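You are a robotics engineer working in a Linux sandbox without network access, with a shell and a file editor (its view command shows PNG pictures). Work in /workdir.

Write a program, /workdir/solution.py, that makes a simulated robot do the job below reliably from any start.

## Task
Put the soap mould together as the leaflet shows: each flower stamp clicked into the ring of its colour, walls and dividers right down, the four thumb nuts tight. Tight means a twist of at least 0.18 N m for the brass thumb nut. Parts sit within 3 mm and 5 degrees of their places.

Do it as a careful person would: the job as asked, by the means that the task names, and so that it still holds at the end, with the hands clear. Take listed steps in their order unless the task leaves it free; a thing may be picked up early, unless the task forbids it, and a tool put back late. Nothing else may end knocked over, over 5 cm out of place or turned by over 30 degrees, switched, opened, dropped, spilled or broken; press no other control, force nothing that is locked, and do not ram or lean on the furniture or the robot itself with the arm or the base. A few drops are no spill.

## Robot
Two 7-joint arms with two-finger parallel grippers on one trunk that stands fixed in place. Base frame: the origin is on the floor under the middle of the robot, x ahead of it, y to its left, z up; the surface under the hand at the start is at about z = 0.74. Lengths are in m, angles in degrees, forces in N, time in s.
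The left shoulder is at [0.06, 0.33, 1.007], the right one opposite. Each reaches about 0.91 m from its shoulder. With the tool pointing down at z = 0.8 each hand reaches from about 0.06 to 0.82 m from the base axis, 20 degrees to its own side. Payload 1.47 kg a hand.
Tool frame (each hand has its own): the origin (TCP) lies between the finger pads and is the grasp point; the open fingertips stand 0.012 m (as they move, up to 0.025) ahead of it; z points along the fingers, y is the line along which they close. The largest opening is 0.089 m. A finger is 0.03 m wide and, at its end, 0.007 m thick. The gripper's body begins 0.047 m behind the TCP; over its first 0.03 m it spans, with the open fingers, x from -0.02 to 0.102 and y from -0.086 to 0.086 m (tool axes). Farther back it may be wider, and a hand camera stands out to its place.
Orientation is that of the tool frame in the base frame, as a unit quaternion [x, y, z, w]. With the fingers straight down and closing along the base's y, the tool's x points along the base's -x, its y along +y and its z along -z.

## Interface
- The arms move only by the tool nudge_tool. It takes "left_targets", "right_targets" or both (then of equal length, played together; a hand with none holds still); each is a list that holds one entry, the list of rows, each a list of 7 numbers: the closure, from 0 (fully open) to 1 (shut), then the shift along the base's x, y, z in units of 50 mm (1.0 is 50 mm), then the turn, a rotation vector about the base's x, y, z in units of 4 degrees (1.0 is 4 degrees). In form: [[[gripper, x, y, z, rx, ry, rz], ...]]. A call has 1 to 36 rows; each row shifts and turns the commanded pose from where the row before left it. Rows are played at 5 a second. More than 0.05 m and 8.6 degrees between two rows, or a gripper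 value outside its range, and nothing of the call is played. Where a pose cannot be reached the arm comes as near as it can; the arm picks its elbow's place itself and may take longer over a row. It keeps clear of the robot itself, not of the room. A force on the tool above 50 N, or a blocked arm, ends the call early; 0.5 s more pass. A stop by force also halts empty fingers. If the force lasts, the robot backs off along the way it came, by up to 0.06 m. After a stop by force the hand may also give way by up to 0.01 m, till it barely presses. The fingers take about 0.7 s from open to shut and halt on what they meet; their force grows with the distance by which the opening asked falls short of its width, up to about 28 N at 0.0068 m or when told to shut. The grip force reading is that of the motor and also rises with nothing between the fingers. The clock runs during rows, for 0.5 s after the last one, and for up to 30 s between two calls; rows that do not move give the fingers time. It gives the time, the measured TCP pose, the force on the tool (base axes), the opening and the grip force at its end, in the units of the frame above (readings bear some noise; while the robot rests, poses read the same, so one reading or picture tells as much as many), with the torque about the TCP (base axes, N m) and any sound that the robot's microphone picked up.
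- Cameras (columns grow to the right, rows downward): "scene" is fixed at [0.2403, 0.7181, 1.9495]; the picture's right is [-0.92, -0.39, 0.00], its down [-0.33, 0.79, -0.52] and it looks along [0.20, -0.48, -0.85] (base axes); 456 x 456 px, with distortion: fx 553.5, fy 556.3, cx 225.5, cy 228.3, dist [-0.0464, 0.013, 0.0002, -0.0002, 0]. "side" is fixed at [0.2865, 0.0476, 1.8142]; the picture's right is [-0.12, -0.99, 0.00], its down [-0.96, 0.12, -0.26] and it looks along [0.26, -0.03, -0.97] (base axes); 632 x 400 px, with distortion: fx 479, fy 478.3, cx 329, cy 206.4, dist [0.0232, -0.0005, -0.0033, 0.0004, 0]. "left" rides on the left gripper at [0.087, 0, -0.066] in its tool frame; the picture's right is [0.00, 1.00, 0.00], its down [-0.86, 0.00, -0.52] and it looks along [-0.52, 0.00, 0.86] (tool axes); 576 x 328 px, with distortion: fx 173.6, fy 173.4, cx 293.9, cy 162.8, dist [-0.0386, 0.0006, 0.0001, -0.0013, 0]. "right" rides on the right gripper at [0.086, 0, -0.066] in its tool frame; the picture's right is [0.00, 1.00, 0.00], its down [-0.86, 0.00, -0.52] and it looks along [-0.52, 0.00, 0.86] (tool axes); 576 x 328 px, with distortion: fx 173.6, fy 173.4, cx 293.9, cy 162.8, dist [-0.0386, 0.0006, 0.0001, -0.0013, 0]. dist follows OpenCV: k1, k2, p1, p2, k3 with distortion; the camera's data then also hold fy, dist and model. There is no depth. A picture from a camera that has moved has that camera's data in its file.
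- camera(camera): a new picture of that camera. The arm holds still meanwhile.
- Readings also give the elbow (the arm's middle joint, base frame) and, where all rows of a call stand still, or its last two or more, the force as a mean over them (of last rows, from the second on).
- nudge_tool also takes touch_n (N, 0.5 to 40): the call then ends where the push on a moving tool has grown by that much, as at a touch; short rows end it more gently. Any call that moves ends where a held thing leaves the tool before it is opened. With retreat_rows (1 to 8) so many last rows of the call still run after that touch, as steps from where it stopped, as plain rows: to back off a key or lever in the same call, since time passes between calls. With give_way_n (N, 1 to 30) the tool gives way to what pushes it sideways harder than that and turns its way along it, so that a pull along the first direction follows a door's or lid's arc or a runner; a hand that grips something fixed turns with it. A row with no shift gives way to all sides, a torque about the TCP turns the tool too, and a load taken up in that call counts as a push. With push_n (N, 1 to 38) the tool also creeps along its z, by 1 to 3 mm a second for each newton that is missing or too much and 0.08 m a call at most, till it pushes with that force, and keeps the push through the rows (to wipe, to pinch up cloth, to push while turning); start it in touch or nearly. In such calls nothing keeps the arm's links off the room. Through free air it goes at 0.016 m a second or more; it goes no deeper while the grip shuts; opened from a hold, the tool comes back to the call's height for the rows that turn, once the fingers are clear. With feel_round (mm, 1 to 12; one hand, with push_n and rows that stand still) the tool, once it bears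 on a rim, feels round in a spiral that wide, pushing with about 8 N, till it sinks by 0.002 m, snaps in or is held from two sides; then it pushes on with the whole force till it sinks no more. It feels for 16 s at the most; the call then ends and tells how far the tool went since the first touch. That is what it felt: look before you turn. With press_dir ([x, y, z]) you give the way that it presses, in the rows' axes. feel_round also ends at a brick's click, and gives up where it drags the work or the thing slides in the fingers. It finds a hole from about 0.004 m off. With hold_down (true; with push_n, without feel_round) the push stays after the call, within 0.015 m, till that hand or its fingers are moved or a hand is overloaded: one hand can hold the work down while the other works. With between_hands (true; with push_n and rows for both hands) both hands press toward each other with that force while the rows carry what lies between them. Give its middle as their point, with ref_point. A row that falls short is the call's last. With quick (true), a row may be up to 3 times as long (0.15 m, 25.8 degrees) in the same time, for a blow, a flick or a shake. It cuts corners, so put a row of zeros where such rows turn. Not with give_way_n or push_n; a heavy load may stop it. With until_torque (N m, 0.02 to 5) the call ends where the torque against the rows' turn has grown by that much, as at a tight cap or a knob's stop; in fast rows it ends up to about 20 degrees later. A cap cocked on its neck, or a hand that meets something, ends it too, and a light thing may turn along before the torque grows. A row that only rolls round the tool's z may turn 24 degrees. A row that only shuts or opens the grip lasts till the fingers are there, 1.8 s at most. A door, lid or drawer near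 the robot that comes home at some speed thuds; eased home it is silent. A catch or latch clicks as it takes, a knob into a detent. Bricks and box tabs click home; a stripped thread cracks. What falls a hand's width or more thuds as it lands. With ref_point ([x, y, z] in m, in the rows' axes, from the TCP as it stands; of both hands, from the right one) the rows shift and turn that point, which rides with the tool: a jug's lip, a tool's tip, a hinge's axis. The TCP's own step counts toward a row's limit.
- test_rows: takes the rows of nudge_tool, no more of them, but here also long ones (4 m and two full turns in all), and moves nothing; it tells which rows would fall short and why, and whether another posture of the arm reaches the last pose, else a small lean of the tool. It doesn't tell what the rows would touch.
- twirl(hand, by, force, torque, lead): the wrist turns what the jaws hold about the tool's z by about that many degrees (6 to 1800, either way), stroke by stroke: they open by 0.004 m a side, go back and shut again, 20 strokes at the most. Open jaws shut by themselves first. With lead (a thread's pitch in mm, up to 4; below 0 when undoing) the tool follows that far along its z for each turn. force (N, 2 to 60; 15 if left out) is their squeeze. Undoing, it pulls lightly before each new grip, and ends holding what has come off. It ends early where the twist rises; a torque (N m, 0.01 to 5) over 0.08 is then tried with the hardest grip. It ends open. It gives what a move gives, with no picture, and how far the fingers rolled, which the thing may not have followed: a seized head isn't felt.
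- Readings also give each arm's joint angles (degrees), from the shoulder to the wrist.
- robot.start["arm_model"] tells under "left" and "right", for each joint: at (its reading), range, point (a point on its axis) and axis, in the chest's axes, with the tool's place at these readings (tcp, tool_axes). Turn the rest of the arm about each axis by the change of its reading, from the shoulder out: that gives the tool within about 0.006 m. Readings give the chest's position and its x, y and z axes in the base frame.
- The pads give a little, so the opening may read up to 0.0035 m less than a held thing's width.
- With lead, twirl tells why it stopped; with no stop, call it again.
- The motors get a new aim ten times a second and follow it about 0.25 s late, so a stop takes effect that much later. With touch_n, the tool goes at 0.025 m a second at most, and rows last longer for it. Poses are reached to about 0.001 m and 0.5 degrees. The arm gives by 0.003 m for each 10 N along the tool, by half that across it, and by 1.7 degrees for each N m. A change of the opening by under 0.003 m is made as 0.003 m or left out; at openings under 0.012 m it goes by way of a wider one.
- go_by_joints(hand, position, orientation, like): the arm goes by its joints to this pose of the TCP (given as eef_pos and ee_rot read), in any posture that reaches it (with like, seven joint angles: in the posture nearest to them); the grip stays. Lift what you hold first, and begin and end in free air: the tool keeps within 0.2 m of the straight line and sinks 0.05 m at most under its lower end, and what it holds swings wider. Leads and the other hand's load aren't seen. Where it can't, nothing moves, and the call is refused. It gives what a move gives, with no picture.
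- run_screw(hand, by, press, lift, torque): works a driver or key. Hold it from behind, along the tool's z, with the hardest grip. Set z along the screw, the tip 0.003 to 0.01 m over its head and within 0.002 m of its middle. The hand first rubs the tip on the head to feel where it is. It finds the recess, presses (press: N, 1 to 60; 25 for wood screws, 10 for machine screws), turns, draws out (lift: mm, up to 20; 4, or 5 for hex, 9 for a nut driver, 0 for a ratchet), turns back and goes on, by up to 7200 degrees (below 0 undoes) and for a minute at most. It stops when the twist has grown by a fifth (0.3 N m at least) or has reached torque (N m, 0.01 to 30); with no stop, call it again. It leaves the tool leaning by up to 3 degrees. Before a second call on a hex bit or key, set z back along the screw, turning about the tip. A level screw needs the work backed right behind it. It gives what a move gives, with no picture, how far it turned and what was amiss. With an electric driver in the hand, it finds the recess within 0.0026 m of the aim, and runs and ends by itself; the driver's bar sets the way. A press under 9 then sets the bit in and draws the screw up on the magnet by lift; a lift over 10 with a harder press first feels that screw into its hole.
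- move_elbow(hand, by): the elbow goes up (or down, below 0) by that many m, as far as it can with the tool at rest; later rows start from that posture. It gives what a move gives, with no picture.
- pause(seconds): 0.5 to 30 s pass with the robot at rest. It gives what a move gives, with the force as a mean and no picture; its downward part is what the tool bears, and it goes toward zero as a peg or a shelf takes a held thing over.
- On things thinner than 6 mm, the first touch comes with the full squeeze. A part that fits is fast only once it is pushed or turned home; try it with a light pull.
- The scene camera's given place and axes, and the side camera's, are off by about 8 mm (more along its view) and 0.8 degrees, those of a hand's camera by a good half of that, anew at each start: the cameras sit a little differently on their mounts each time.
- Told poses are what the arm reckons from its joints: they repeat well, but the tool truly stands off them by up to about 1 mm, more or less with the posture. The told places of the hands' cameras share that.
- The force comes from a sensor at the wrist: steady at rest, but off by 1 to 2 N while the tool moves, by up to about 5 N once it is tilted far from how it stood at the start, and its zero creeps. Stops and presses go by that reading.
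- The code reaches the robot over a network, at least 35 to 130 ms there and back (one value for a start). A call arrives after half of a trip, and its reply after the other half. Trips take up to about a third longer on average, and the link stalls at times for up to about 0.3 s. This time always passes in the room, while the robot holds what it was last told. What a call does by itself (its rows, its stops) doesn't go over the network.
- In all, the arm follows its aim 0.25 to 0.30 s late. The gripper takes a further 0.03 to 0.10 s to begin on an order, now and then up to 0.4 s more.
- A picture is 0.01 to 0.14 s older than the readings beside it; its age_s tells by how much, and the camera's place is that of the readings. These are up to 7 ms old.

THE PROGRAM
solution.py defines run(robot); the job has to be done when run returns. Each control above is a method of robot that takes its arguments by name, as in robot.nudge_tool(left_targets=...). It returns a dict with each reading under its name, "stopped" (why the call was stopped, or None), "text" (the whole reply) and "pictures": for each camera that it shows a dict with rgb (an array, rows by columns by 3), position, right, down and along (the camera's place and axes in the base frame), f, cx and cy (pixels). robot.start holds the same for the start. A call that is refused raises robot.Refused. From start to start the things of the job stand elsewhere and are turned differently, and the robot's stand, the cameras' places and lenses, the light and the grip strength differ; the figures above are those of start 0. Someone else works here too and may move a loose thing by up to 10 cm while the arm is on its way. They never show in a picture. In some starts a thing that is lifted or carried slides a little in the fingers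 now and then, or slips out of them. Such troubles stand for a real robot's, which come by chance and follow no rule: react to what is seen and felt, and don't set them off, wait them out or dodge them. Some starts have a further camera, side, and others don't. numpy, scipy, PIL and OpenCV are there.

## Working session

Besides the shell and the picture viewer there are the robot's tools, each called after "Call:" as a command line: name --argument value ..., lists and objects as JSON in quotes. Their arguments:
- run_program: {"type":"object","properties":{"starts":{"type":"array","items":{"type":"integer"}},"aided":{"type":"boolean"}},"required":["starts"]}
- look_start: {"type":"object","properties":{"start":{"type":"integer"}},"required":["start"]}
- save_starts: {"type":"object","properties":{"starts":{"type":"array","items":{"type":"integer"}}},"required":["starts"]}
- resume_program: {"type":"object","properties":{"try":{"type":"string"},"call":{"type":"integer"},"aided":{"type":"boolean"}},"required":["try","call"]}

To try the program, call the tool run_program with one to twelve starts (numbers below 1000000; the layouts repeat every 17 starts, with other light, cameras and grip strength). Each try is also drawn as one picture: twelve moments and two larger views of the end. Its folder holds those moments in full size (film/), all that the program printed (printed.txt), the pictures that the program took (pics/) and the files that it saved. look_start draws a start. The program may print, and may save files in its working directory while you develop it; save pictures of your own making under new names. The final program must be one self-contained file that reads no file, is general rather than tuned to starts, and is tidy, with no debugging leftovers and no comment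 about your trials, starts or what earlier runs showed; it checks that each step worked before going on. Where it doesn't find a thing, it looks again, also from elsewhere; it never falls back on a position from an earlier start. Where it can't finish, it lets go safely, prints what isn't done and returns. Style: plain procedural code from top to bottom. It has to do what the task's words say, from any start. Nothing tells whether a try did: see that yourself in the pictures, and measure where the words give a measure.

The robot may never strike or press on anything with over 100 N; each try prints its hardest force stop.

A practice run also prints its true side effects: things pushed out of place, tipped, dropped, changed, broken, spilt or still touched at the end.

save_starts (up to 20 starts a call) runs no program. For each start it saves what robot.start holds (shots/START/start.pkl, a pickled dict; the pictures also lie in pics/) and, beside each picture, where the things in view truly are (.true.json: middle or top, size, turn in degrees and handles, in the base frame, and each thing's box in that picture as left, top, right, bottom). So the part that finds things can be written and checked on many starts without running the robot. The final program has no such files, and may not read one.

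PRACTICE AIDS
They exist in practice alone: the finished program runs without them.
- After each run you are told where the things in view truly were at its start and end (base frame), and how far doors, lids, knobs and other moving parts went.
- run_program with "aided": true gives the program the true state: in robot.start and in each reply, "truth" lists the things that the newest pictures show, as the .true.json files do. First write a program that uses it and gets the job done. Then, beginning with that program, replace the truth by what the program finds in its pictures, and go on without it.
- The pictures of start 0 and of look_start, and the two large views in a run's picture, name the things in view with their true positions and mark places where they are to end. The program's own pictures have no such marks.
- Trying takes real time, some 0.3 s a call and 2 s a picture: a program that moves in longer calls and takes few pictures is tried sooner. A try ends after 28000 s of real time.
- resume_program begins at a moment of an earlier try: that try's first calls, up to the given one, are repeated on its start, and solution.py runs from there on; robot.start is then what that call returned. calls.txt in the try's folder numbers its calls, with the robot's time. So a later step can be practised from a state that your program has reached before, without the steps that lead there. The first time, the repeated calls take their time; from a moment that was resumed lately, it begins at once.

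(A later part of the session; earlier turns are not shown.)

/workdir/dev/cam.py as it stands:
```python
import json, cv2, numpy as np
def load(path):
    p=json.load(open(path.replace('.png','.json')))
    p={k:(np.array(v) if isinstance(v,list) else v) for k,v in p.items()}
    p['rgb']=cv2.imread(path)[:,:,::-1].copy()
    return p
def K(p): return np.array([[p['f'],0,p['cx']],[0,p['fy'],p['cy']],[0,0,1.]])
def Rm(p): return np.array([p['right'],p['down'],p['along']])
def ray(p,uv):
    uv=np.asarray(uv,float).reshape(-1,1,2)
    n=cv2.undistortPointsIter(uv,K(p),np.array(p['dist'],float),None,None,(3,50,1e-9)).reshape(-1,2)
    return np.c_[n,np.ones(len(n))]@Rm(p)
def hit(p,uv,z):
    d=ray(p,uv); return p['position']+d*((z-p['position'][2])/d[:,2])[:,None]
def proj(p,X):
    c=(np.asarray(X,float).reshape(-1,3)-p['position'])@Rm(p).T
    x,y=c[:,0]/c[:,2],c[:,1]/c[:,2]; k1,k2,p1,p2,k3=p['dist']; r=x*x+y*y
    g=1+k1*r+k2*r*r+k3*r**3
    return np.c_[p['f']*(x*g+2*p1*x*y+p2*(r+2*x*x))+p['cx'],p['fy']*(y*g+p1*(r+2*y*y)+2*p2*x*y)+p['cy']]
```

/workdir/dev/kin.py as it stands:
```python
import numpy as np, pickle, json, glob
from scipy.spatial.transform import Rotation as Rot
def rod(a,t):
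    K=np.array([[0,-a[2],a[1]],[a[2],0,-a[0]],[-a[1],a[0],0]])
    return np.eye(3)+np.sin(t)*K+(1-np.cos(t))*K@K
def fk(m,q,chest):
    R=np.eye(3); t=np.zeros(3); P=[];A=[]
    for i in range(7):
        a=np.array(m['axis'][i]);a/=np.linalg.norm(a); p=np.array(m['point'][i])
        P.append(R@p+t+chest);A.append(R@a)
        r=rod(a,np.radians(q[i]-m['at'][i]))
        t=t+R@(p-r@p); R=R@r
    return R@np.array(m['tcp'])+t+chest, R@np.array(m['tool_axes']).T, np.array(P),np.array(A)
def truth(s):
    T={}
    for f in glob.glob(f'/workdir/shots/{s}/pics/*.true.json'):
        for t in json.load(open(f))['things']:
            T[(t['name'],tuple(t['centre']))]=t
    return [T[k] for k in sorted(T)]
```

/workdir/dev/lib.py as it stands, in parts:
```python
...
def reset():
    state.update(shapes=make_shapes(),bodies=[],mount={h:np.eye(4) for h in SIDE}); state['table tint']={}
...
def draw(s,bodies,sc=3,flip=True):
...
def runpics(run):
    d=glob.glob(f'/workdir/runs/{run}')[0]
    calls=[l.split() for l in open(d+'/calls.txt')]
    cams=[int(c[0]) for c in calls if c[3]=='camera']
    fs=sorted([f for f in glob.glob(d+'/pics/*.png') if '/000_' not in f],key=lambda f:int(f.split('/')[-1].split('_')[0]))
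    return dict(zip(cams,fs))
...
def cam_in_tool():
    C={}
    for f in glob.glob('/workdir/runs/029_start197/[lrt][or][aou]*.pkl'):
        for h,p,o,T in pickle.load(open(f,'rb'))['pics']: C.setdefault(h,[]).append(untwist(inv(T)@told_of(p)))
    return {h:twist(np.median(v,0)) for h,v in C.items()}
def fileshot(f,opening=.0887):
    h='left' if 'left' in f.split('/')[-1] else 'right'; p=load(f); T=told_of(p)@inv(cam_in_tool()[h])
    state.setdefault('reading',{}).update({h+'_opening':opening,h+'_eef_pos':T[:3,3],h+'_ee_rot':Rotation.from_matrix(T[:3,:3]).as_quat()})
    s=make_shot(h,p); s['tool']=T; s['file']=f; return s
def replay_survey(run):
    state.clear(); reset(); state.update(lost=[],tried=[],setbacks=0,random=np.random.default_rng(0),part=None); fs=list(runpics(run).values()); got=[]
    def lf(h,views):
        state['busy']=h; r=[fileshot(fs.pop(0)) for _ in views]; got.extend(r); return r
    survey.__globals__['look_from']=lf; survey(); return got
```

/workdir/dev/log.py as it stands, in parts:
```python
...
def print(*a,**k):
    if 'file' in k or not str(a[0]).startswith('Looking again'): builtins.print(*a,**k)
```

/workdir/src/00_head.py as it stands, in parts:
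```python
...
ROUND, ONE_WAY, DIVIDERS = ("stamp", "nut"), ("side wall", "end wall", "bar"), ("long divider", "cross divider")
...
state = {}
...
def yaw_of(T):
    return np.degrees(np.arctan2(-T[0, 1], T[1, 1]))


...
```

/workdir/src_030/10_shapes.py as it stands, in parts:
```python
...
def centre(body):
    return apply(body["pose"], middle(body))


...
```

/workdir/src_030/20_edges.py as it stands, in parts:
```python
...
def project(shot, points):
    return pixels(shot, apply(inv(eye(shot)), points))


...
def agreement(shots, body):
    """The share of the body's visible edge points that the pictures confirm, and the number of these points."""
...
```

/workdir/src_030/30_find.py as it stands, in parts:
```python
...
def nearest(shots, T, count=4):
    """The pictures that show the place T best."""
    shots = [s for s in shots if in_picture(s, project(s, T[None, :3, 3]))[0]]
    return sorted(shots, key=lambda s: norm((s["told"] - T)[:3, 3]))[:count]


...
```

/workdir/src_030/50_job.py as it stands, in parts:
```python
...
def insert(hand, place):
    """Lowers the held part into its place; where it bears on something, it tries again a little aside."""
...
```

```bash
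cd /workdir/dev; cat > t.py <<'E'
from lib import *
rows=[]
for run in ('031_start85010','029_start197'):
    sh=replay_survey(run); D=sorted([b for b in state['bodies'] if b['kind'] in DIVIDERS],key=lambda b:b['pose'][0,3])
    print(run,[(np.round(b['pose'][:3,3]*1000,1),round(yaw_of(b['pose']),1),agreement(nearest(sh,b['pose']),b)) for b in D])
    ims=[]
    for s in nearest(sh,D[0]['pose']):
        im=draw(s,D[:1],3,False); im=cv2.copyMakeBorder(im,300,300,300,300,0); u,v=np.int32(project(s,[centre(D[0])])[0]*3)+300; ims.append(im[v-220:v+220,u-220:u+220][::-1,::-1])
    rows.append(np.hstack(ims))
cv2.imwrite('v.png',np.vstack(rows))
E
python3 t.py; python3 - <<'E'
import sys; sys.path.insert(0,'/workdir/dev')
from lib import *
reset(); P=runpics('031_start85010'); T={int(l.split()[0]):float(l.split()[1]) for l in open('/workdir/runs/031_start85010/calls.txt')}
for n,f in P.items():
    if 690<T[n]<1250:
        s=fileshot(f); print(n,int(T[n]),s['hand'][0],np.rint(s['tool'][:3,3]*1000).astype(int),int(yaw_of(s['tool'])),end=' | ')
E
```

```text
031_start85010 [(array([540.6, 376.5, 747.8]), np.float64(97.4), (np.float64(0.792156862745098), 255)), (array([597.2, 391.8, 747.9]), np.float64(97.2), (np.float64(0.8081761006289309), 318)), (array([653.7, 405.9, 748.3]), np.float64(97.3), (np.float64(0.8849315068493151), 365))]
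029_start197 [(array([540.7, 377.5, 747.6]), np.float64(97.4), (np.float64(0.7923076923076923), 260)), (array([596.4, 399.4, 748. ]), np.float64(97.5), (np.float64(0.9047619047619048), 294)), (array([653.9, 406.6, 748. ]), np.float64(97.4), (np.float64(0.8682170542635659), 387))]
432 698 l [634 -89 837] 0 | 434 701 l [633 -89 786] 0 | 439 716 r [568   8 940] 89 | 440 716 l [568 178 864] 158 | 461 735 r [568   8 940] 89 | 462 735 l [571 179 860] 158 | 466 746 l [540 376 847] 97 | 468 748 l [540 375 799] 97 | 478 772 l [537  98 900] 90 | 480 776 l [536  98 931] 19 | 482 782 l [536  98 930] 170 | 484 786 l [536  98 901] -109 | 487 793 l [477 405 899] -24 | 489 797 l [533 446 900] -84 | 491 800 l [597 416 900] -144 | 493 804 l [603 347 900] 155 | 495 808 l [547 307 900] 95 | 497 811 l [482 335 900] 35 | 501 842 l [588 430 900] -22 | 503 846 l [642 473 900] -82 | 505 851 l [680 445 900] -142 | 507 855 l [679 376 900] 157 | 509 859 l [660 334 900] 97 | 511 863 l [594 361 900] 37 | 514 871 l [646 402 848] 97 | 516 874 l [649 404 797] 97 | 521 887 r [336   9 940] 89 | 522 887 l [536  98 868] 68 | 546 910 r [336   9 940] 89 | 547 910 l [536  98 859] 67 | 551 921 l [591 371 848] 97 | 553 923 l [593 371 798] 97 | 558 936 r [547 -46 941] 90 | 559 936 l [571 114 868] 157 | 587 961 r [546 -46 941] 90 | 588 961 l [572 113 865] 158 | 593 967 r [546 -46 941] 90 | 594 967 l [569 114 861] 157 | 621 992 r [546 -46 941] 90 | 622 992 l [570 113 864] 158 | 640 1032 l [535  98 899] 90 | 642 1036 l [535  97 930] 19 | 644 1041 l [536  97 931] 169 | 646 1046 l [536  99 900] -109 | 649 1053 l [375 425 899] -19 | 651 1057 l [429 470 900] -78 | 653 1060 l [494 447 901] -139 | 655 1064 l [507 378 900] 160 | 657 1068 l [455 332 899] 100 | 659 1071 l [389 356 901] 40 | 662 1083 l [444 376 840] 97 | 664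 1086 l [444 375 791] 97 | 669 1098 r [546 -47 940] 90 | 670 1098 l [571 113 868] 158 | 694 1119 r [546 -47 940] 90 | 695 1119 l [574 114 866] 158 | 700 1125 r [546 -47 940] 90 | 701 1125 l [571 113 861] 158 | 728 1150 r [546 -47 940] 90 | 729 1150 l [572 112 865] 158 | 751 1193 l [537  98 900] 89 | 753 1196 l [537  98 930] 20 | 755 1202 l [536  98 930] 169 | 757 1206 l [536  97 900] -109 | 760 1214 l [374 426 899] -19 | 763 1219 l [428 471 899] -78 | 765 1222 l [494 449 900] -139 | 767 1226 l [507 380 900] 160 | 769 1230 l [454 334 900] 101 | 771 1233 l [388 358 900] 40 | 775 1246 l [436 430 840] -81 | 777 1249 l [438 428 791] -81 | 
```

View /workdir/dev/v.png

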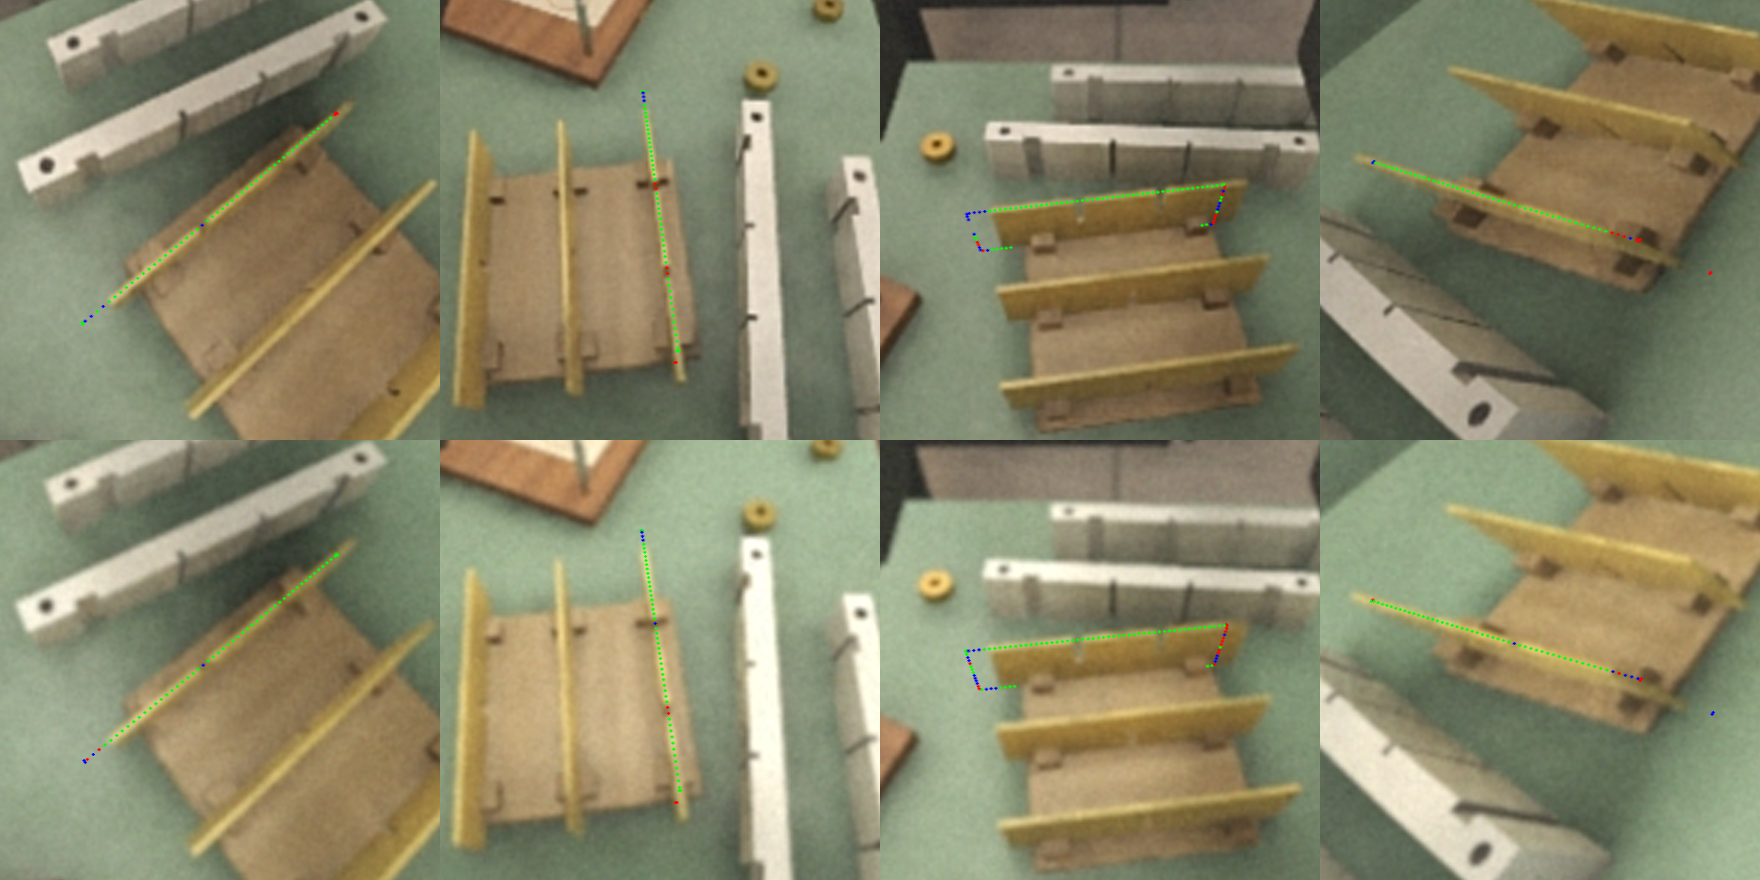

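```bash
cd /workdir; ls; wc -l src/*; cat src/00_head.py src/10_shapes.py
```

```text
__pycache__
dev
pics
runs
shots
solution.py
src
src_027
src_030
src_base
start0
  128 src/00_head.py
  189 src/10_shapes.py
  184 src/20_edges.py
  185 src/30_find.py
  127 src/32_seek.py
  302 src/35_plan.py
  194 src/40_motion.py
  519 src/50_job.py
 1828 total
"""Assembles the soap mould: stamps, side walls, end walls, dividers, clamp bars, thumb nuts.

Things are found by their colour in the hands' pictures and then measured by fitting their edges.
Poses are 4 x 4 matrices in the base frame; lengths are in m and angles in degrees.
"""
from contextlib import suppress
from functools import cache
from itertools import islice, product

import cv2
import numpy as np
from numpy.linalg import inv, norm
from scipy.ndimage import distance_transform_edt, map_coordinates, maximum_filter1d
from scipy.optimize import linear_sum_assignment
from scipy.spatial import cKDTree
from scipy.spatial.transform import Rotation

TABLE = 0.74
SHOULDER = {"left": np.array([0.06, 0.33, 1.007]), "right": np.array([0.06, -0.33, 1.007])}
SIDE = {"left": 1, "right": -1}
OTHER = {"left": "right", "right": "left"}
WIDEST = 0.089
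REACH, EASY_REACH = 0.645, 0.64  # from the shoulder to the wrist's middle: at the most, and for work
CLEAR_Z = 0.845  # above this, nothing on the table is in the way
TURN_X = 0.58  # up to here the hands can turn without nearing the leaflet
HOVER = 0.05  # from this far above a part the hand looks at it before going down

# Where the hands look from: at the table (x, y, z, yaw), over the board (z, yaw), and for lost parts (x, y).
TABLE_VIEWS = [(0.54, 0.42, 1.02, 270), (0.56, 0.13, 1.02, 270), (0.6, 0.12, 1.0, 180), (0.66, 0.38, 1.0, 180),
               (0.5, 0.36, 1.0, 150)]
BOARD_VIEWS = [(0.9, 90), (0.93, 20), (0.93, 170), (0.9, 250)]
SEARCH_SPOTS = [(x, y) for x in (0.42, 0.68) for y in (-0.5, -0.25, 0, 0.25, 0.5)]

# The kit: heights, and places in the frame of the board's top.
BOARD, WALL, BAR, STAMP, NUT, COLLAR, STUD, RACK = 0.02, 0.045, 0.012, 0.0112, 0.016, 0.006, 0.066, 0.008
STUD_X, STUD_Y = 0.108, 0.0875
STUDS = [(x, y) for x in (-STUD_X, STUD_X) for y in (-STUD_Y, STUD_Y)]
RINGS = [(x, y) for x in (-0.055, 0, 0.055) for y in (-0.04, 0.04)]
NOTCHES = {"long divider": ((-0.0275, 0.0275), 1), "cross divider": ((0,), -1)}  # places; open upward (1) or downward

# Colours as red and blue against green (logarithms), less the table's.
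TINTS = {"table": (0, 0), "white": (0.15, 0.07), "yellow": (0.3, -0.4), "brown": (0.41, -0.13), "pale": (0.26, -0.1),
         "blue": (-0.08, 0.27), "orange": (0.48, -0.5), "purple": (0.41, 0.52), "green": (-0.24, -0.29)}
CELL, VOXEL, MAP_CORNER = 0.002, 0.004, (0.15, -0.8)

# For each kind: its length and width on the table's map, the heights at which its colour shows,
# where the tool takes it (off its middle, above its foot), and from how far above its place it is guided.
KINDS = {kind: dict(zip(("length", "width", "heights", "grip", "entry"), row)) for kind, row in {
    "board": (0.26, 0.21, [0.76], (0, 0.075), 0),
    "stamp": (0.034, 0.034, [0.743, 0.75], (0, 0.0265), 0.008),
    "side wall": (0.244, 0.016, [0.747, 0.783], (0, 0.047), STUD),
    "end wall": (0.166, 0.012, [0.745, 0.783], (0, 0.047), WALL),
    "long divider": (0.171, 0.005, [0.762, 0.79], (0, 0.05), WALL),
    "cross divider": (0.166, 0.005, [0.762, 0.79], (-0.027, 0.05), WALL),
    "bar": (0.205, 0.04, [0.75], (0, 0.026), STUD - WALL),
    "nut": (0.025, 0.025, [0.746, 0.754], (0, 0.029), STUD - WALL - BAR)}.items()}
ROUND, ONE_WAY, DIVIDERS = ("stamp", "nut"), ("side wall", "end wall", "bar"), ("long divider", "cross divider")
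KIT = [("side wall", "white", 2), ("end wall", "blue", 2), ("bar", "pale", 2), ("cross divider", "yellow", 3),
       ("stamp", "orange", 2), ("stamp", "purple", 2), ("stamp", "green", 2), ("nut", "yellow orange", 4)]
STEPS = ("stamp", "side wall", "end wall", "long divider", "cross divider", "bar", "nut")

# What is known of the room and the hands; run() fills it. A body is a dict with its kind, colour and pose;
# a part also has its pose in the tool's frame (held) once it is taken, and its place on the board once it is fitted.
state = {}


class Trouble(Exception):
    """A step did not work."""


# ---------------------------------------------------------------- poses

def pose(x=0.0, y=0.0, z=0.0, yaw=0.0):
    c, s = np.cos(np.radians(yaw)), np.sin(np.radians(yaw))
    return np.array([[c, -s, 0, x], [s, c, 0, y], [0, 0, 1, z], [0, 0, 0, 1.0]])


def twist(v):
    """The pose of a shift and a rotation vector (radians)."""
    T = np.eye(4)
    T[:3, :3] = Rotation.from_rotvec(v[3:]).as_matrix()
    T[:3, 3] = v[:3]
    return T


def untwist(T):
    return np.r_[T[:3, 3], Rotation.from_matrix(T[:3, :3]).as_rotvec()]


def apply(T, points):
    return np.asarray(points) @ T[:3, :3].T + T[:3, 3]


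def wrap(angle):
    return (angle + 180) % 360 - 180


def yaw_of(T):
    return np.degrees(np.arctan2(-T[0, 1], T[1, 1]))


def rolled(angle):
    return twist([0, 0, 0, np.radians(angle), 0, 0])


def attitude(T):
    """A part's heading, pitch and roll."""
    return Rotation.from_matrix(T[:3, :3]).as_euler("ZYX", degrees=True)


def about(point, T):
    """The motion T, made about this point."""
    return pose(*point) @ T @ inv(pose(*point))


def raised(T, by):
    return pose(z=by) @ T


def at_height(T, z):
    return raised(T, z - T[2, 3])


def tool_pose(x, y, z, yaw, lean=0.0):
    """The tool pointing down with its camera looking along yaw; lean tips the fingers that way."""
    return pose(x, y, z, yaw) @ twist([0, 0, 0, 0, np.pi - np.radians(lean), 0])


# ---------------------------------------------------------------- the shapes of the parts
# An edge point is a row: place (3), direction (3), look (0 a step, 1 a dark line, -1 a bright one), the edge's number.

def line(a, b, bright=False):
    a, b = np.array(a, float), np.array(b, float)
    length = norm(b - a)
    count = int(np.clip(length / 0.0033, 2, 60))
    margin = min(0.0015 / length, 0.35)
    along = np.linspace(margin, 1 - margin, count)[:, None]
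    return np.c_[a + (b - a) * along, np.tile((b - a) / length, (count, 1)), np.zeros(count) - bright]


def circle(x, y, z, radius, count, printed=False):
    t = np.arange(count) * 2 * np.pi / count
    return np.c_[x + radius * np.cos(t), y + radius * np.sin(t), z + 0 * t,
                 -np.sin(t), np.cos(t), 0 * t, printed + 0 * t]


def prism(corners, low, high, upright=False):
    place = (lambda p, h: (p[0], h, p[1])) if upright else (lambda p, h: (p[0], p[1], h))
    return [line(place(p, g), place(q, h)) for a, b in zip(corners, corners[1:] + corners[:1])
            for p, g, q, h in ((a, low, b, low), (a, high, b, high), (a, low, a, high))]


def notched(length, width, cuts):
    """A rectangle (half sizes) with cuts (place, half width, depth) in its upper side: corners, solid tiles."""
    corners = [(-length, -width), (length, -width), (length, width)]
    for x, w, d in cuts[::-1]:
        corners += [(x + w, width), (x + w, width - d), (x - w, width - d), (x - w, width)]
    ends = [-length] + [v for x, w, d in cuts for v in (x - w, x + w)] + [length]
    tiles = [(a, -width, b, width) for a, b in zip(ends[::2], ends[1::2])]
    return corners + [(-length, width)], tiles + [(-length, -width, length, width - d) for _, _, d in cuts[:1]]


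def shape(edges, boxes=(), posts=()):
    """Edges to look for; boxes (two corners) and posts (x, y, radius, foot, top) that hide what is behind."""
    return {"edges": np.vstack([np.c_[e, np.full(len(e), i)] for i, e in enumerate(edges)]),
            "boxes": np.reshape(boxes, (-1, 6)), "posts": np.reshape(posts, (-1, 5))}


def wall_shape(length, width, cuts, holes=()):
    corners, tiles = notched(length, width, cuts)
    return shape(prism(corners, 0, WALL) + [circle(x, 0, WALL, 0.0045, 16) for x in holes],
                 [(a, b, 0, c, d, WALL) for a, b, c, d in tiles])


def divider_shape(length, notches, up):
    corners, tiles = notched(length, WALL / 2, [(x, 0.002, 0.023) for x in notches])
    return shape(prism([(x, WALL / 2 + up * z) for x, z in corners], -0.0015, 0.0015, upright=True)
                 + [line((-length, 0, z), (length, 0, z), bright=True) for z in (0, WALL)],
                 [(a, -0.0015, WALL / 2 + min(up * b, up * d), c, 0.0015, WALL / 2 + max(up * b, up * d))
                  for a, b, c, d in tiles])


def bar_shape():
    half = [(0.1025, -0.017), (0.1025, 0.017), (0.076, 0.017), (0.076, 0.027)]
    return shape(prism(half + [(-x, y) for x, y in half[::-1]], 0, BAR)
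                 + [circle(x, 0, BAR, 0.0045, 16) for x in (-STUD_Y, STUD_Y)],
                 [(-0.1025, -0.017, 0, 0.1025, 0.017, BAR), (-0.076, 0, 0, 0.076, 0.027, BAR)])


def board_shape():
    sheet = notched(0.081, 0.079, [])[0]
    return shape(prism(notched(0.1297, 0.1047, [])[0], -0.02, -0.001)
                 + [line((*a, 0), (*b, 0)) for a, b in zip(sheet, sheet[1:] + sheet[:1])]
                 + [circle(x, y, 0, 0.0189, 32, printed=True) for x, y in RINGS],
                 [(-0.1297, -0.1047, -0.02, 0.1297, 0.1047, -0.001)]
                 + [(x - 0.003, y - 0.003, 0, x + 0.003, y + 0.003, 0.006) for x, y in RINGS],
                 [(x, y, 0.004, 0, STUD) for x, y in STUDS])


def make_shapes():
    return {
        "board": board_shape(),
        "side wall": wall_shape(0.122, 0.009, [(-0.087, 0.0065, 0.005), (-0.0275, 0.002, 0.005),
                                               (0.0275, 0.002, 0.005), (0.087, 0.0065, 0.005)], (-STUD_X, STUD_X)),
        "end wall": wall_shape(0.083, 0.006, [(0, 0.002, 0.005)]),
        "long divider": divider_shape(0.0855, *NOTCHES["long divider"]),
        "cross divider": divider_shape(0.083, *NOTCHES["cross divider"]),
        "bar": bar_shape(),
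        "stamp": shape([circle(0, 0, z, 0.017, 40) for z in (0, STAMP)] + [circle(0, 0, 0, 0.005, 16)],
                       posts=[(0, 0, 0.017, 0, STAMP)]),
        "nut": shape([circle(0, 0, z, 0.0125, 32) for z in (COLLAR, NUT)] + [circle(0, 0, 0, 0.009, 24)]
                     + [circle(0, 0, z, 0.0042, 16) for z in (0, NUT)],
                     posts=[(0, 0, 0.0125, COLLAR, NUT), (0, 0, 0.009, 0, COLLAR)]),
        "rack": shape(prism(notched(0.069, 0.074, [])[0], 0, RACK), [(-0.069, -0.074, 0, 0.069, 0.074, RACK)]
                      + [(x - 0.008, y - 0.012, 0, x + 0.008, y + 0.012, 0.0215)
                         for x in (-0.055, 0.055) for y in (-0.058, 0, 0.058)]),
    }


def extent(body):
    """The two corners of the box round the body, in its own frame."""
    points = state["shapes"][body["kind"]]["edges"][:, :3]
    return np.array([points.min(0), points.max(0)])


def middle(body):
    return extent(body).mean(0)


def centre(body):
    return apply(body["pose"], middle(body))


def quarters(part):
    """By how many quarter turns the part is rolled over."""
    return round(attitude(part["pose"])[2] / 90) % 4


def size_of(part, roll):
    """The part's length, width and height when it is rolled over by this angle."""
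    return np.abs(rolled(roll)[:3, :3]) @ np.ptp(extent(part), axis=0)


def resting(part, x, y, z, heading, roll):
    """The part's pose when it rests on a top at height z, with its middle over x, y."""
    return pose(x, y, z + size_of(part, roll)[2] / 2, heading) @ rolled(roll) @ pose(*-middle(part))


def outline(body):
    return apply(body["pose"], state["shapes"][body["kind"]]["edges"][::3, :3])


def gap(points, bodies):
    """The least distance from the points to the bodies."""
    least = 1.0
    for body in bodies:
        form, p = state["shapes"][body["kind"]], apply(inv(body["pose"]), points)
        outside = np.maximum(np.maximum(form["boxes"][:, None, :3] - p, p - form["boxes"][:, None, 3:]), 0)
        least = min(least, norm(outside, axis=2).min(initial=1))
        for x, y, radius, foot, top in form["posts"]:
            aside, beyond = np.hypot(p[:, 0] - x, p[:, 1] - y) - radius, np.maximum(foot - p[:, 2], p[:, 2] - top)
            least = min(least, np.hypot(np.maximum(aside, 0), np.maximum(beyond, 0)).min())
    return least


def others(body, near=None, within=0.3):
    """The other bodies round this one, or round the pose near."""
    near = body["pose"] if near is None else near
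    return [b for b in state["bodies"] if b is not body and norm((b["pose"] - near)[:2, 3]) < within]


def loose():
    """The parts that are still to be fitted."""
    return [b for b in state["bodies"] if b["kind"] not in ("board", "rack") and "place" not in b]


def mould():
    """The board and the parts that are fitted to it."""
    return [state["board"]] + [b for b in state["bodies"] if "place" in b]


def set_mould(T):
    motion = T @ inv(state["board"]["pose"])
    for body in mould():
        body["pose"] = motion @ body["pose"]


def fingertip(opening):
    """How far ahead of the tool's origin the fingers end."""
    return np.interp(opening, [0, 0.018, 0.034, 0.045, 0.06, 0.089], [0.025, 0.0255, 0.025, 0.0237, 0.021, 0.0125])


def finger_points(opening):
    """Points on the two fingers, in the tool's frame."""
    side, up, out, x = (v.ravel() for v in np.meshgrid((-1, 1), (0, 0.005, 0.01, 0.016, 0.023, 0.03, 0.045), (0, 1),
                                                       np.linspace(-0.015, 0.015, 6), indexing="ij"))
    return np.c_[x, side * (opening / 2 + out * (0.007 + 0.3 * up)), fingertip(opening) - up]


@cache
def hand_points():
    """Points on the gripper's body, its camera and the wrist, in the tool's frame."""
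    body = [(x, y, -0.047) for x in np.arange(-0.0275, 0.105, 0.0068) for y in np.linspace(-0.086, 0.086, 25)
            if abs(x) < (0.03 if abs(y) < 0.045 else 0.02) or x > 0 and abs(y) < 0.016]
    wrist = product((-0.04, 0.04), np.linspace(-0.04, 0.04, 5), np.linspace(-0.08, -0.26, 7))
    return np.array(body + list(wrist))


@cache
def gripper_points(opening):
    """Points on the fingers, the links that carry them and the hand."""
    side, up, out, x = np.array(list(product((-1, 1), (0, 0.25, 0.5, 0.75), np.linspace(0, 1, 7), (-2, -1, 0, 1, 2)))).T
    links = np.c_[0.007 * x, side * ((1 - up) * (opening / 2 + 0.02 * out) + up * (0.02 + 0.066 * out)),
                  (1 - up) * (fingertip(opening) - 0.043) - up * 0.047]
    return np.vstack([finger_points(opening), links, hand_points()])
```

```bash
cd /workdir; cat src/20_edges.py src/30_find.py
```

```text
# ---------------------------------------------------------------- measuring by edges

def make_shot(hand, picture):
    """A hand's picture with its camera's data, and which pixels its own gripper leaves clear."""
    told = np.eye(4)
    told[:3, :3] = Rotation.from_matrix(np.array([picture[k] for k in ("right", "down", "along")]).T).as_matrix()
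    told[:3, 3] = picture["position"]
    shot = {"hand": hand, "image": np.asarray(picture["rgb"], np.float32), "told": told, "dist": picture["dist"],
            "f": np.array([picture["f"], picture["fy"]]), "c": np.array([picture["cx"], picture["cy"]])}
    opening, covered = read(hand, "opening"), np.zeros(shot["image"].shape[:2], np.uint8)
    covered[int(project(shot, apply(tool(hand), [(0.027, 0, -0.047)]))[0, 1]):] = 1
    for side, finger in zip((-1, 1), np.split(finger_points(opening), 2)):
        root = [(0, side * 0.095, -0.045), (-0.015, side * min(opening / 2, 0.035), -0.047)]
        for piece in (finger, np.vstack([finger[finger[:, 2] < fingertip(opening) - 0.028] * (0.6, 1, 1), root])):
            cv2.fillConvexPoly(covered, cv2.convexHull(np.int32(project(shot, apply(tool(hand), piece)) + 0.5)), 1)
    shot["clear"] = cv2.dilate(covered, np.ones((7, 7), np.uint8)) == 0
    return shot


def eye(shot):
    return shot["told"] @ state["mount"][shot["hand"]]


def pixels(shot, points):
    """Where points, given in the camera's frame, lie in the picture."""
    x, y = (points[:, :2] / np.maximum(points[:, 2:], 1e-4)).T
    k1, k2, p1, p2, k3 = shot["dist"]
    r = np.minimum(x * x + y * y, 6)
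    gain = 1 + r * (k1 + r * (k2 + r * k3))
    return np.c_[x * gain + 2 * p1 * x * y + p2 * (r + 2 * x * x),
                 y * gain + 2 * p2 * x * y + p1 * (r + 2 * y * y)] * shot["f"] + shot["c"]


def project(shot, points):
    return pixels(shot, apply(inv(eye(shot)), points))


def hidden(points, origin, bodies):
    """Which of the points the bodies hide from origin."""
    out = np.zeros(len(points), bool)
    for body in bodies:
        form, back = state["shapes"][body["kind"]], inv(body["pose"])
        a = apply(back, origin)
        d = apply(back, points) - a
        d[np.abs(d) < 1e-9] = 1e-9
        t0, t1 = (form["boxes"][:, None, :3] + 1e-4 - a) / d, (form["boxes"][:, None, 3:] - 1e-4 - a) / d
        low, high = np.minimum(t0, t1).max(2), np.maximum(t0, t1).min(2)
        out |= ((low < high) & (low < 1) & (high > 0)).any(0)
        for x, y, radius, foot, top in form["posts"]:
            e = a[:2] - (x, y)
            square, dot = (d[:, :2] ** 2).sum(1), d[:, :2] @ e
            root = np.sqrt(np.maximum(dot ** 2 - square * (e @ e - (radius - 1e-4) ** 2), 0))
            t0, t1 = (foot + 1e-4 - a[2]) / d[:, 2], (top - 1e-4 - a[2]) / d[:, 2]
            low = np.maximum((-dot - root) / square, np.minimum(t0, t1))
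            high = np.minimum((-dot + root) / square, np.maximum(t0, t1))
            out |= (low < high) & (low < 1) & (high > 0)
    return out


def in_picture(shot, uv):
    inside = (uv > 3).all(1) & (uv < np.array(shot["clear"].shape[::-1]) - 4).all(1)
    inside[inside] = shot["clear"][tuple(np.rint(uv[inside]).astype(int).T[::-1])]
    return inside


def colours_at(shot, points, bodies=()):
    """The picture's colours at these points; not a number where a point doesn't show."""
    uv = project(shot, points)
    colours = cv2.remap(shot["image"], np.float32([uv]), None, cv2.INTER_LINEAR)[0]
    colours[~in_picture(shot, uv) | hidden(points, eye(shot)[:3, 3], bodies)] = np.nan
    return colours


def visible_edges(shot, body):
    """The body's edge points that show and have no edge close beside them, with their pixels and normals."""
    form, camera = state["shapes"][body["kind"]], eye(shot)
    origin = apply(inv(body["pose"]), camera[:3, 3])
    edges = [form["edges"]]
    for x, y, radius, foot, top in form["posts"]:
        toward = np.arctan2(origin[1] - y, origin[0] - x)
        spread = np.arccos(radius / max(radius, np.hypot(origin[0] - x, origin[1] - y)))
        for angle in (toward - spread, toward + spread):
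            flank = (x + radius * np.cos(angle), y + radius * np.sin(angle))
            rim = line((*flank, foot), (*flank, top))
            edges.append(np.c_[rim, np.full(len(rim), -len(edges))])
    edges = np.vstack(edges)
    T = inv(camera) @ body["pose"]
    points = apply(T, edges[:, :3])
    uv = pixels(shot, points)
    along = pixels(shot, points + 1e-4 * edges[:, 3:6] @ T[:3, :3].T) - uv
    length = norm(along, axis=1) + 1e-9
    normal = np.c_[-along[:, 1], along[:, 0]] / length[:, None]
    # A divider's narrow side is a bright line only while it faces up, and from afar.
    shows = np.where(edges[:, 6] < 0, (points[:, 2] > 0.16) & (abs(body["pose"][2, 2]) > 0.8), points[:, 2] > 0.02)
    i = np.flatnonzero(in_picture(shot, uv) & shows & (length * points[:, 2] > 2e-5 * shot["f"][0]))
    i = i[~hidden(apply(body["pose"], edges[i, :3]), camera[:3, 3], others(body, within=0.25) + [body])]
    if len(i) > 1:
        a, b = i[cKDTree(uv[i]).query_pairs(7, output_type="ndarray").T]
        apart, parallel = np.abs(((uv[b] - uv[a]) * normal[a]).sum(1)), np.abs((normal[a] * normal[b]).sum(1)) > 0.9
        rivals = (edges[a, 7] != edges[b, 7]) & (edges[a, 6] >= 0) & (edges[b, 6] >= 0)
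        close = rivals & parallel & (0.3 < apart) & (apart < (1.8 if body["kind"] == "nut" else 3))
        i = np.setdiff1d(i, np.r_[a[close], b[close]])
    return edges[i], uv[i], normal[i]


def seek_edges(shot, edges, uv, normal, reach):
    """How far along its normal the picture's edge lies from each point (px), and how strong it is."""
    steps = np.arange(-reach - 2.5, reach + 2.6, 0.5)
    profile = 0
    for aside in (-0.8, 0, 0.8):
        q = ((uv + aside * normal[:, ::-1] * (1, -1))[:, None] + steps[:, None] * normal[:, None]).astype(np.float32)
        profile = profile + cv2.remap(shot["image"], q[..., 0], q[..., 1], cv2.INTER_CUBIC,
                                      borderMode=cv2.BORDER_REPLICATE) / 3
    top = profile.max((1, 2), keepdims=True) + 1
    p = (np.maximum(profile, 0) / top) ** 2.1 * top / 1.45  # blur is symmetric only in linear light
    step = norm(p[:, 6:-2] + p[:, 5:-3] - p[:, 3:-5] - p[:, 2:-6], axis=2) / 3
    stripe = np.maximum(edges[:, 6:7] * (p[:, 8:] + p[:, :-8] - p[:, 3:-5] - p[:, 5:-3]).sum(2), 0) / 5
    strength, steps = np.where(edges[:, 6:7] != 0, stripe, step), steps[5:-5]
    inner = strength[:, 1:-1]
    score = inner * ((inner >= strength[:, :-2]) & (inner > strength[:, 2:])) * np.exp(-(steps / reach) ** 2)
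    rows, best = np.arange(len(uv)), score.argmax(1)
    a, b, c = (strength[rows, best + k] for k in range(3))
    return steps[best] + 0.25 * (a - c) / np.minimum(a - 2 * b + c, -1e-6), np.where(score[rows, best] > 0, b, 0)


def agreement(shots, body):
    """The share of the body's visible edge points that the pictures confirm, and the number of these points."""
    good = total = 0
    for shot in shots:
        edges, uv, normal = visible_edges(shot, body)
        if len(uv):
            offset, strength = seek_edges(shot, edges, uv, normal, 2)
            good, total = good + ((np.abs(offset) < 0.8) & (strength > 5)).sum(), total + len(uv)
    return good / max(total, 1), total


def fit(shots, groups, reaches, mounts=()):
    """Moves the groups till their edges match the pictures.

    A group is (bodies that move as one, a frame, how far off they may be: mm and degrees about that frame's axes).
    The cameras' mounts of the hands in mounts are fitted along with them.
    """
    frames = [frame for _, frame, _ in groups]
    spread = np.ravel([s for _, _, s in groups] + [(5, 5, 5, 0.6, 0.6, 0.6)] * len(mounts))
    spread = spread * np.tile([1e-3] * 3 + [np.pi / 180] * 3, len(spread) // 6)
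    moved = np.zeros(len(spread))
    for reach in reaches:
        found = []
        for shot in shots:
            for g, (bodies, _, _) in enumerate(groups):
                for body in bodies:
                    edges, uv, normal = visible_edges(shot, body)
                    if len(uv):
                        offset, strength = seek_edges(shot, edges, uv, normal, reach)
                        k = strength > 5
                        found.append((shot, g, apply(inv(frames[g]) @ body["pose"], edges[k, :3]),
                                      (uv + normal * offset[:, None])[k], normal[k],
                                      np.hypot(0.15, 3 / strength[k]) * max(1, reach / 2)))
        for _ in range(4):
            matrix, pull = np.diag(spread ** -2), -moved / spread ** 2
            for shot, g, local, seen, normal, sigma in found:
                T = inv(eye(shot)) @ frames[g]
                points = apply(T, local)
                uv = pixels(shot, points)
                error = ((seen - uv) * normal).sum(1)
                slope = np.stack([((pixels(shot, points + d) - uv) * normal).sum(1) * 1e5 for d in np.eye(3) / 1e5], 1)
                J, columns = np.c_[slope @ T[:3, :3], np.cross(local, slope @ T[:3, :3])], 6 * g + np.arange(6)
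                if shot["hand"] in mounts:
                    J = np.c_[J, -slope, -np.cross(points, slope)]
                    columns = np.r_[columns, 6 * (len(groups) + mounts.index(shot["hand"])) + np.arange(6)]
                weight = 1 / (3 * sigma ** 2 + 1.33 * error ** 2)
                matrix[np.ix_(columns, columns)] += J.T @ (J * weight[:, None])
                pull[columns] += J.T @ (weight * error)
            change = np.linalg.solve(matrix, pull)
            moved += change
            for g, (bodies, _, _) in enumerate(groups):
                motion = frames[g] @ twist(change[6 * g:6 * g + 6]) @ inv(frames[g])
                frames[g] = motion @ frames[g]
                for body in bodies:
                    body["pose"] = motion @ body["pose"]
            for m, hand in enumerate(mounts, len(groups)):
                state["mount"][hand] = state["mount"][hand] @ twist(change[6 * m:6 * m + 6])


# ---------------------------------------------------------------- finding things by colour

def tint(rgb):
    """Red and blue against green, in logarithms."""
    level = np.log(rgb + 4)
    return level[..., ::2] - level[..., 1:2]


def learn_table_tint(hand, shots):
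    """The table's colour is what this camera's colours are judged against."""
    x, y = np.mgrid[0.4:0.8:0.005, -0.5:0.5:0.005].reshape(2, -1)
    samples = []
    for shot in shots:
        uv = project(shot, np.c_[x, y, TABLE + 0 * x])
        column, row = np.rint(uv[in_picture(shot, uv)]).astype(int).T
        samples.append(tint(shot["image"][row, column]))
    samples = np.vstack(samples)
    counts, reds, blues = np.histogram2d(*samples.T, bins=60, range=[(-0.6, 0.6)] * 2)
    i, j = np.unravel_index(cv2.GaussianBlur(counts, (0, 0), 1).argmax(), counts.shape)
    state["table tint"][hand] = np.median(samples[norm(samples - (reds[i] + 0.01, blues[j] + 0.01), axis=1) < 0.06], 0)


def colour_map(shot, colour):
    if "colours" not in shot:
        tints = tint(cv2.GaussianBlur(shot["image"], (0, 0), 0.6)) - state["table tint"][shot["hand"]]
        distance = np.stack([norm(tints - known, axis=2) for known in TINTS.values()])
        shot["colours"] = np.where(distance.min(0) < 0.25, distance.argmin(0), -1)
    return np.isin(shot["colours"], [list(TINTS).index(name) for name in colour.split()]).astype(np.float32)


def footprints(shots, colour, heights):
    """A map of the table: how surely something of that colour stands at each cell and spans these heights."""
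    x, y = np.meshgrid(*[corner + 5 * CELL * (np.arange(count) + 0.4) for corner, count in zip(MAP_CORNER, (90, 160))])
    total, weights = 0, 1e-3
    for shot in shots:
        inside = weight = 1
        for z in heights:
            points = apply(inv(eye(shot)), np.c_[x.ravel(), y.ravel(), np.full(x.size, z)])
            uv, distance = (cv2.resize(v.reshape(*x.shape, -1).astype(np.float32), None, fx=5, fy=5)
                            for v in (pixels(shot, points), norm(points, axis=1)))
            inside = inside * cv2.remap(colour_map(shot, colour), uv, None, cv2.INTER_LINEAR)
            weight = weight * cv2.remap(shot["clear"].astype(np.float32), uv, None, cv2.INTER_LINEAR)
        weight = weight * (0.3 / np.maximum(distance, 0.2)) ** 4
        total, weights = total + weight * inside, weights + weight
    return np.float32(total / (weights + 0.02))


def candidates(shots, kind, colour, count):
    """The best places for a thing of this kind, as (score, x, y, yaw)."""
    length, width = KINDS[kind]["length"], KINDS[kind]["width"]
    evidence = footprints(shots, colour, KINDS[kind]["heights"])
    size = int(np.hypot(length, width) / 2 / CELL) + 8
    x, y = np.meshgrid(*[np.arange(-size, size + 1) * CELL] * 2)
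    best, best_yaw = np.full(evidence.shape, -1.0), np.zeros(evidence.shape)
    for yaw in range(0, 180, 3) if length > width else [0]:
        u, v = np.abs(apply(pose(yaw=-yaw), np.dstack([x, y, 0 * x])).transpose(2, 0, 1)[:2])
        outside = np.maximum(u - length / 2, v - width / 2) if length > width else np.hypot(u, v) - length / 2
        if kind == "board":
            outside = np.maximum(outside, 0.08 - np.maximum(u, v))
        inner, band = outside < 0, (0.004 < outside) & (outside < 0.012)
        score = cv2.filter2D(evidence, -1, np.float32(inner / inner.sum() - band / band.sum()))
        best_yaw[score > best] = yaw
        best = np.maximum(best, score)
    found = []
    cells = np.dstack(np.meshgrid(np.arange(best.shape[1]), np.arange(best.shape[0]), [0]))
    cells = cells * CELL + (*MAP_CORNER, 0)
    best[np.min([norm((cells - shoulder)[..., :2], axis=2) for shoulder in SHOULDER.values()], 0) > 0.88] = -1
    while len(found) < count and best.max() > 0.15:
        k = np.unravel_index(best.argmax(), best.shape)
        found.append((best[k], *cells[k][:2], best_yaw[k]))
        u, v, _ = np.abs(apply(inv(pose(*cells[k], best_yaw[k])), cells)).transpose(2, 0, 1)
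        best[(u < length * 0.7) & (v < width / 2 + 0.016)] = -1
    return found


def measure(shots, part, reaches=(5, 3, 2)):
    """Fits a loose part as it lies, an upright one either way round; tells how well the pictures agree."""
    upright, results = quarters(part) == 0, []
    spread = (5, 5, 0.3, 0.01, 0.01, 0.01 if upright and part["kind"] in ROUND else 3)
    turns = (0, 180) if upright and part["kind"] in ONE_WAY else (0,)
    for start in [part["pose"] @ about(middle(part), pose(yaw=turn)) for turn in turns]:
        part["pose"] = start
        fit(shots, [([part], pose(*start[:3, 3]), spread)], reaches)
        results.append((*agreement(shots, part), part["pose"]))
    share, count, part["pose"] = max(results, key=lambda result: result[0])
    return share if count >= 20 else 0


def nearest(shots, T, count=4):
    """The pictures that show the place T best."""
    shots = [s for s in shots if in_picture(s, project(s, T[None, :3, 3]))[0]]
    return sorted(shots, key=lambda s: norm((s["told"] - T)[:3, 3]))[:count]


def find(shots, kind, colour, count):
    """Adds count upright parts of this kind and colour, the likeliest by colour and edges, or notes them as lost."""
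    found = [(0, {"kind": kind, "colour": colour, "pose": state["board"]["pose"]}) for _ in range(count)]
    z = TABLE + RACK * (kind in DIVIDERS)
    for score, x, y, yaw in candidates(shots, kind, colour, count * 7):
        part = {"kind": kind, "colour": colour}
        part["pose"] = resting(part, x, y, z, yaw, 0)
        if gap([(x, y, z + 0.005)], state["bodies"]) > 0.004:
            found.append((score / 2 + measure(nearest(shots, part["pose"]), part), part))
    for merit, part in sorted(found, key=lambda pair: -pair[0])[:count]:
        state["bodies" if merit > 0.82 else "lost"].append(part)


def notches_show(shots, divider):
    """How clearly the divider's upper edge is broken where the long one has its notches."""
    x = np.r_[-0.045:-0.0095:0.001, 0.01:0.0455:0.001]
    top, found = apply(divider["pose"], np.c_[x, 0 * x, WALL + 0 * x]), [0]
    for shot in nearest(shots, divider["pose"]):
        colours = colours_at(shot, top).reshape(2, -1, 3)
        odd = norm(colours - np.median(colours, 1, keepdims=True), axis=2)
        found.append(odd[:, 13:23].max(1).min())
    return np.nanmean(found)


def sort_dividers(shots):
    """Names the long one among the dividers, and puts the rack under them if all three are there."""
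    dividers, lost = ([part for part in parts if part["kind"] in DIVIDERS] for parts in (loose(), state["lost"]))
    notches = [notches_show(shots, part) for part in dividers] + [15] * len(lost)
    (dividers + lost)[int(np.argmax(notches))]["kind"] = "long divider"
    if not lost:
        x, y = np.mean([part["pose"][:2, 3] for part in dividers], 0)
        state["bodies"].append({"kind": "rack", "pose": pose(x, y, TABLE, yaw_of(dividers[0]["pose"]))})


def calibrate(hand, shots):
    """Finds how this hand's camera sits on its mount, from its pictures of the board."""
    results = []
    for shift in np.vstack([np.zeros(3), np.eye(3), -np.eye(3)]) * 0.008:
        state["mount"][hand], board = pose(*shift), dict(state["board"])
        fit(shots, [([board], board["pose"], (10, 10, 0.01, 0.01, 0.01, 3))], (10, 10, 7, 5, 3, 2, 2), [hand])
        results.append((agreement(shots, board)[0], state["mount"][hand], board["pose"]))
        if results[-1][0] > 0.8:
            break
    share, state["mount"][hand], state["board"]["pose"] = max(results, key=lambda result: result[0])
    return share


def ring_colours(shots):
    """The colour of each of the board's rings, from how its line differs from the sheet beside it."""
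    differences = []
    for x, y in RINGS:
        samples = []
        for shot in shots:
            points = [apply(state["board"]["pose"], circle(x, y, 0, r, 48)[:, :3]) for r in (0.0189, 0.0235)]
            on, beside = (project(shot, p) for p in points)
            good = in_picture(shot, on) & in_picture(shot, beside) & ~hidden(points[0], eye(shot)[:3, 3], mould())
            on, beside = (tint(shot["image"][tuple(np.rint(uv[good]).astype(int).T[::-1])]) for uv in (on, beside))
            samples.append(on - beside)
        differences.append(np.median(np.vstack(samples), 0))
    names = [colour for kind, colour, count in KIT if kind == "stamp" for _ in range(count)]
    directions = np.array([TINTS[name] for name in names]) - TINTS["white"]
    likeness = np.array(differences) @ (directions.T / norm(directions, axis=1))
    return [names[i] for i in linear_sum_assignment(likeness, maximize=True)[1]]


def inland(points):
    """How far the points are from the table's edge and from what stands on it that is not part of the kit."""
    column, row = np.rint((points[..., :2] - MAP_CORNER) / CELL).astype(int).T
    rows, columns = state["table"].shape
    return state["table"][np.clip(row, 0, rows - 1), np.clip(column, 0, columns - 1)].T


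def on_table(points, margin=0.0):
    return (inland(points) > margin).all()


def near_leaflet(points):
    """Whether any of the points is near what stands at the back of the table."""
    return not on_table(points[(points[:, 0] > 0.7) & (points[:, 2] < 0.87)] - (0.035, 0, 0))


def map_table(shots):
    """Notes where the table is bare or bears one of the kit's parts."""
    table = (footprints(shots, "table", [TABLE]) > 0.4).astype(np.uint8)
    for body in state["bodies"]:
        if body["kind"] not in DIVIDERS + ("rack",):
            cells = np.rint((outline(body)[:, :2] - MAP_CORNER) / CELL).astype(np.int32)
            cv2.fillConvexPoly(table, cv2.convexHull(cells), 1)
    state["table"] = CELL * distance_transform_edt(cv2.morphologyEx(table, cv2.MORPH_CLOSE, np.ones((25, 25))))
```

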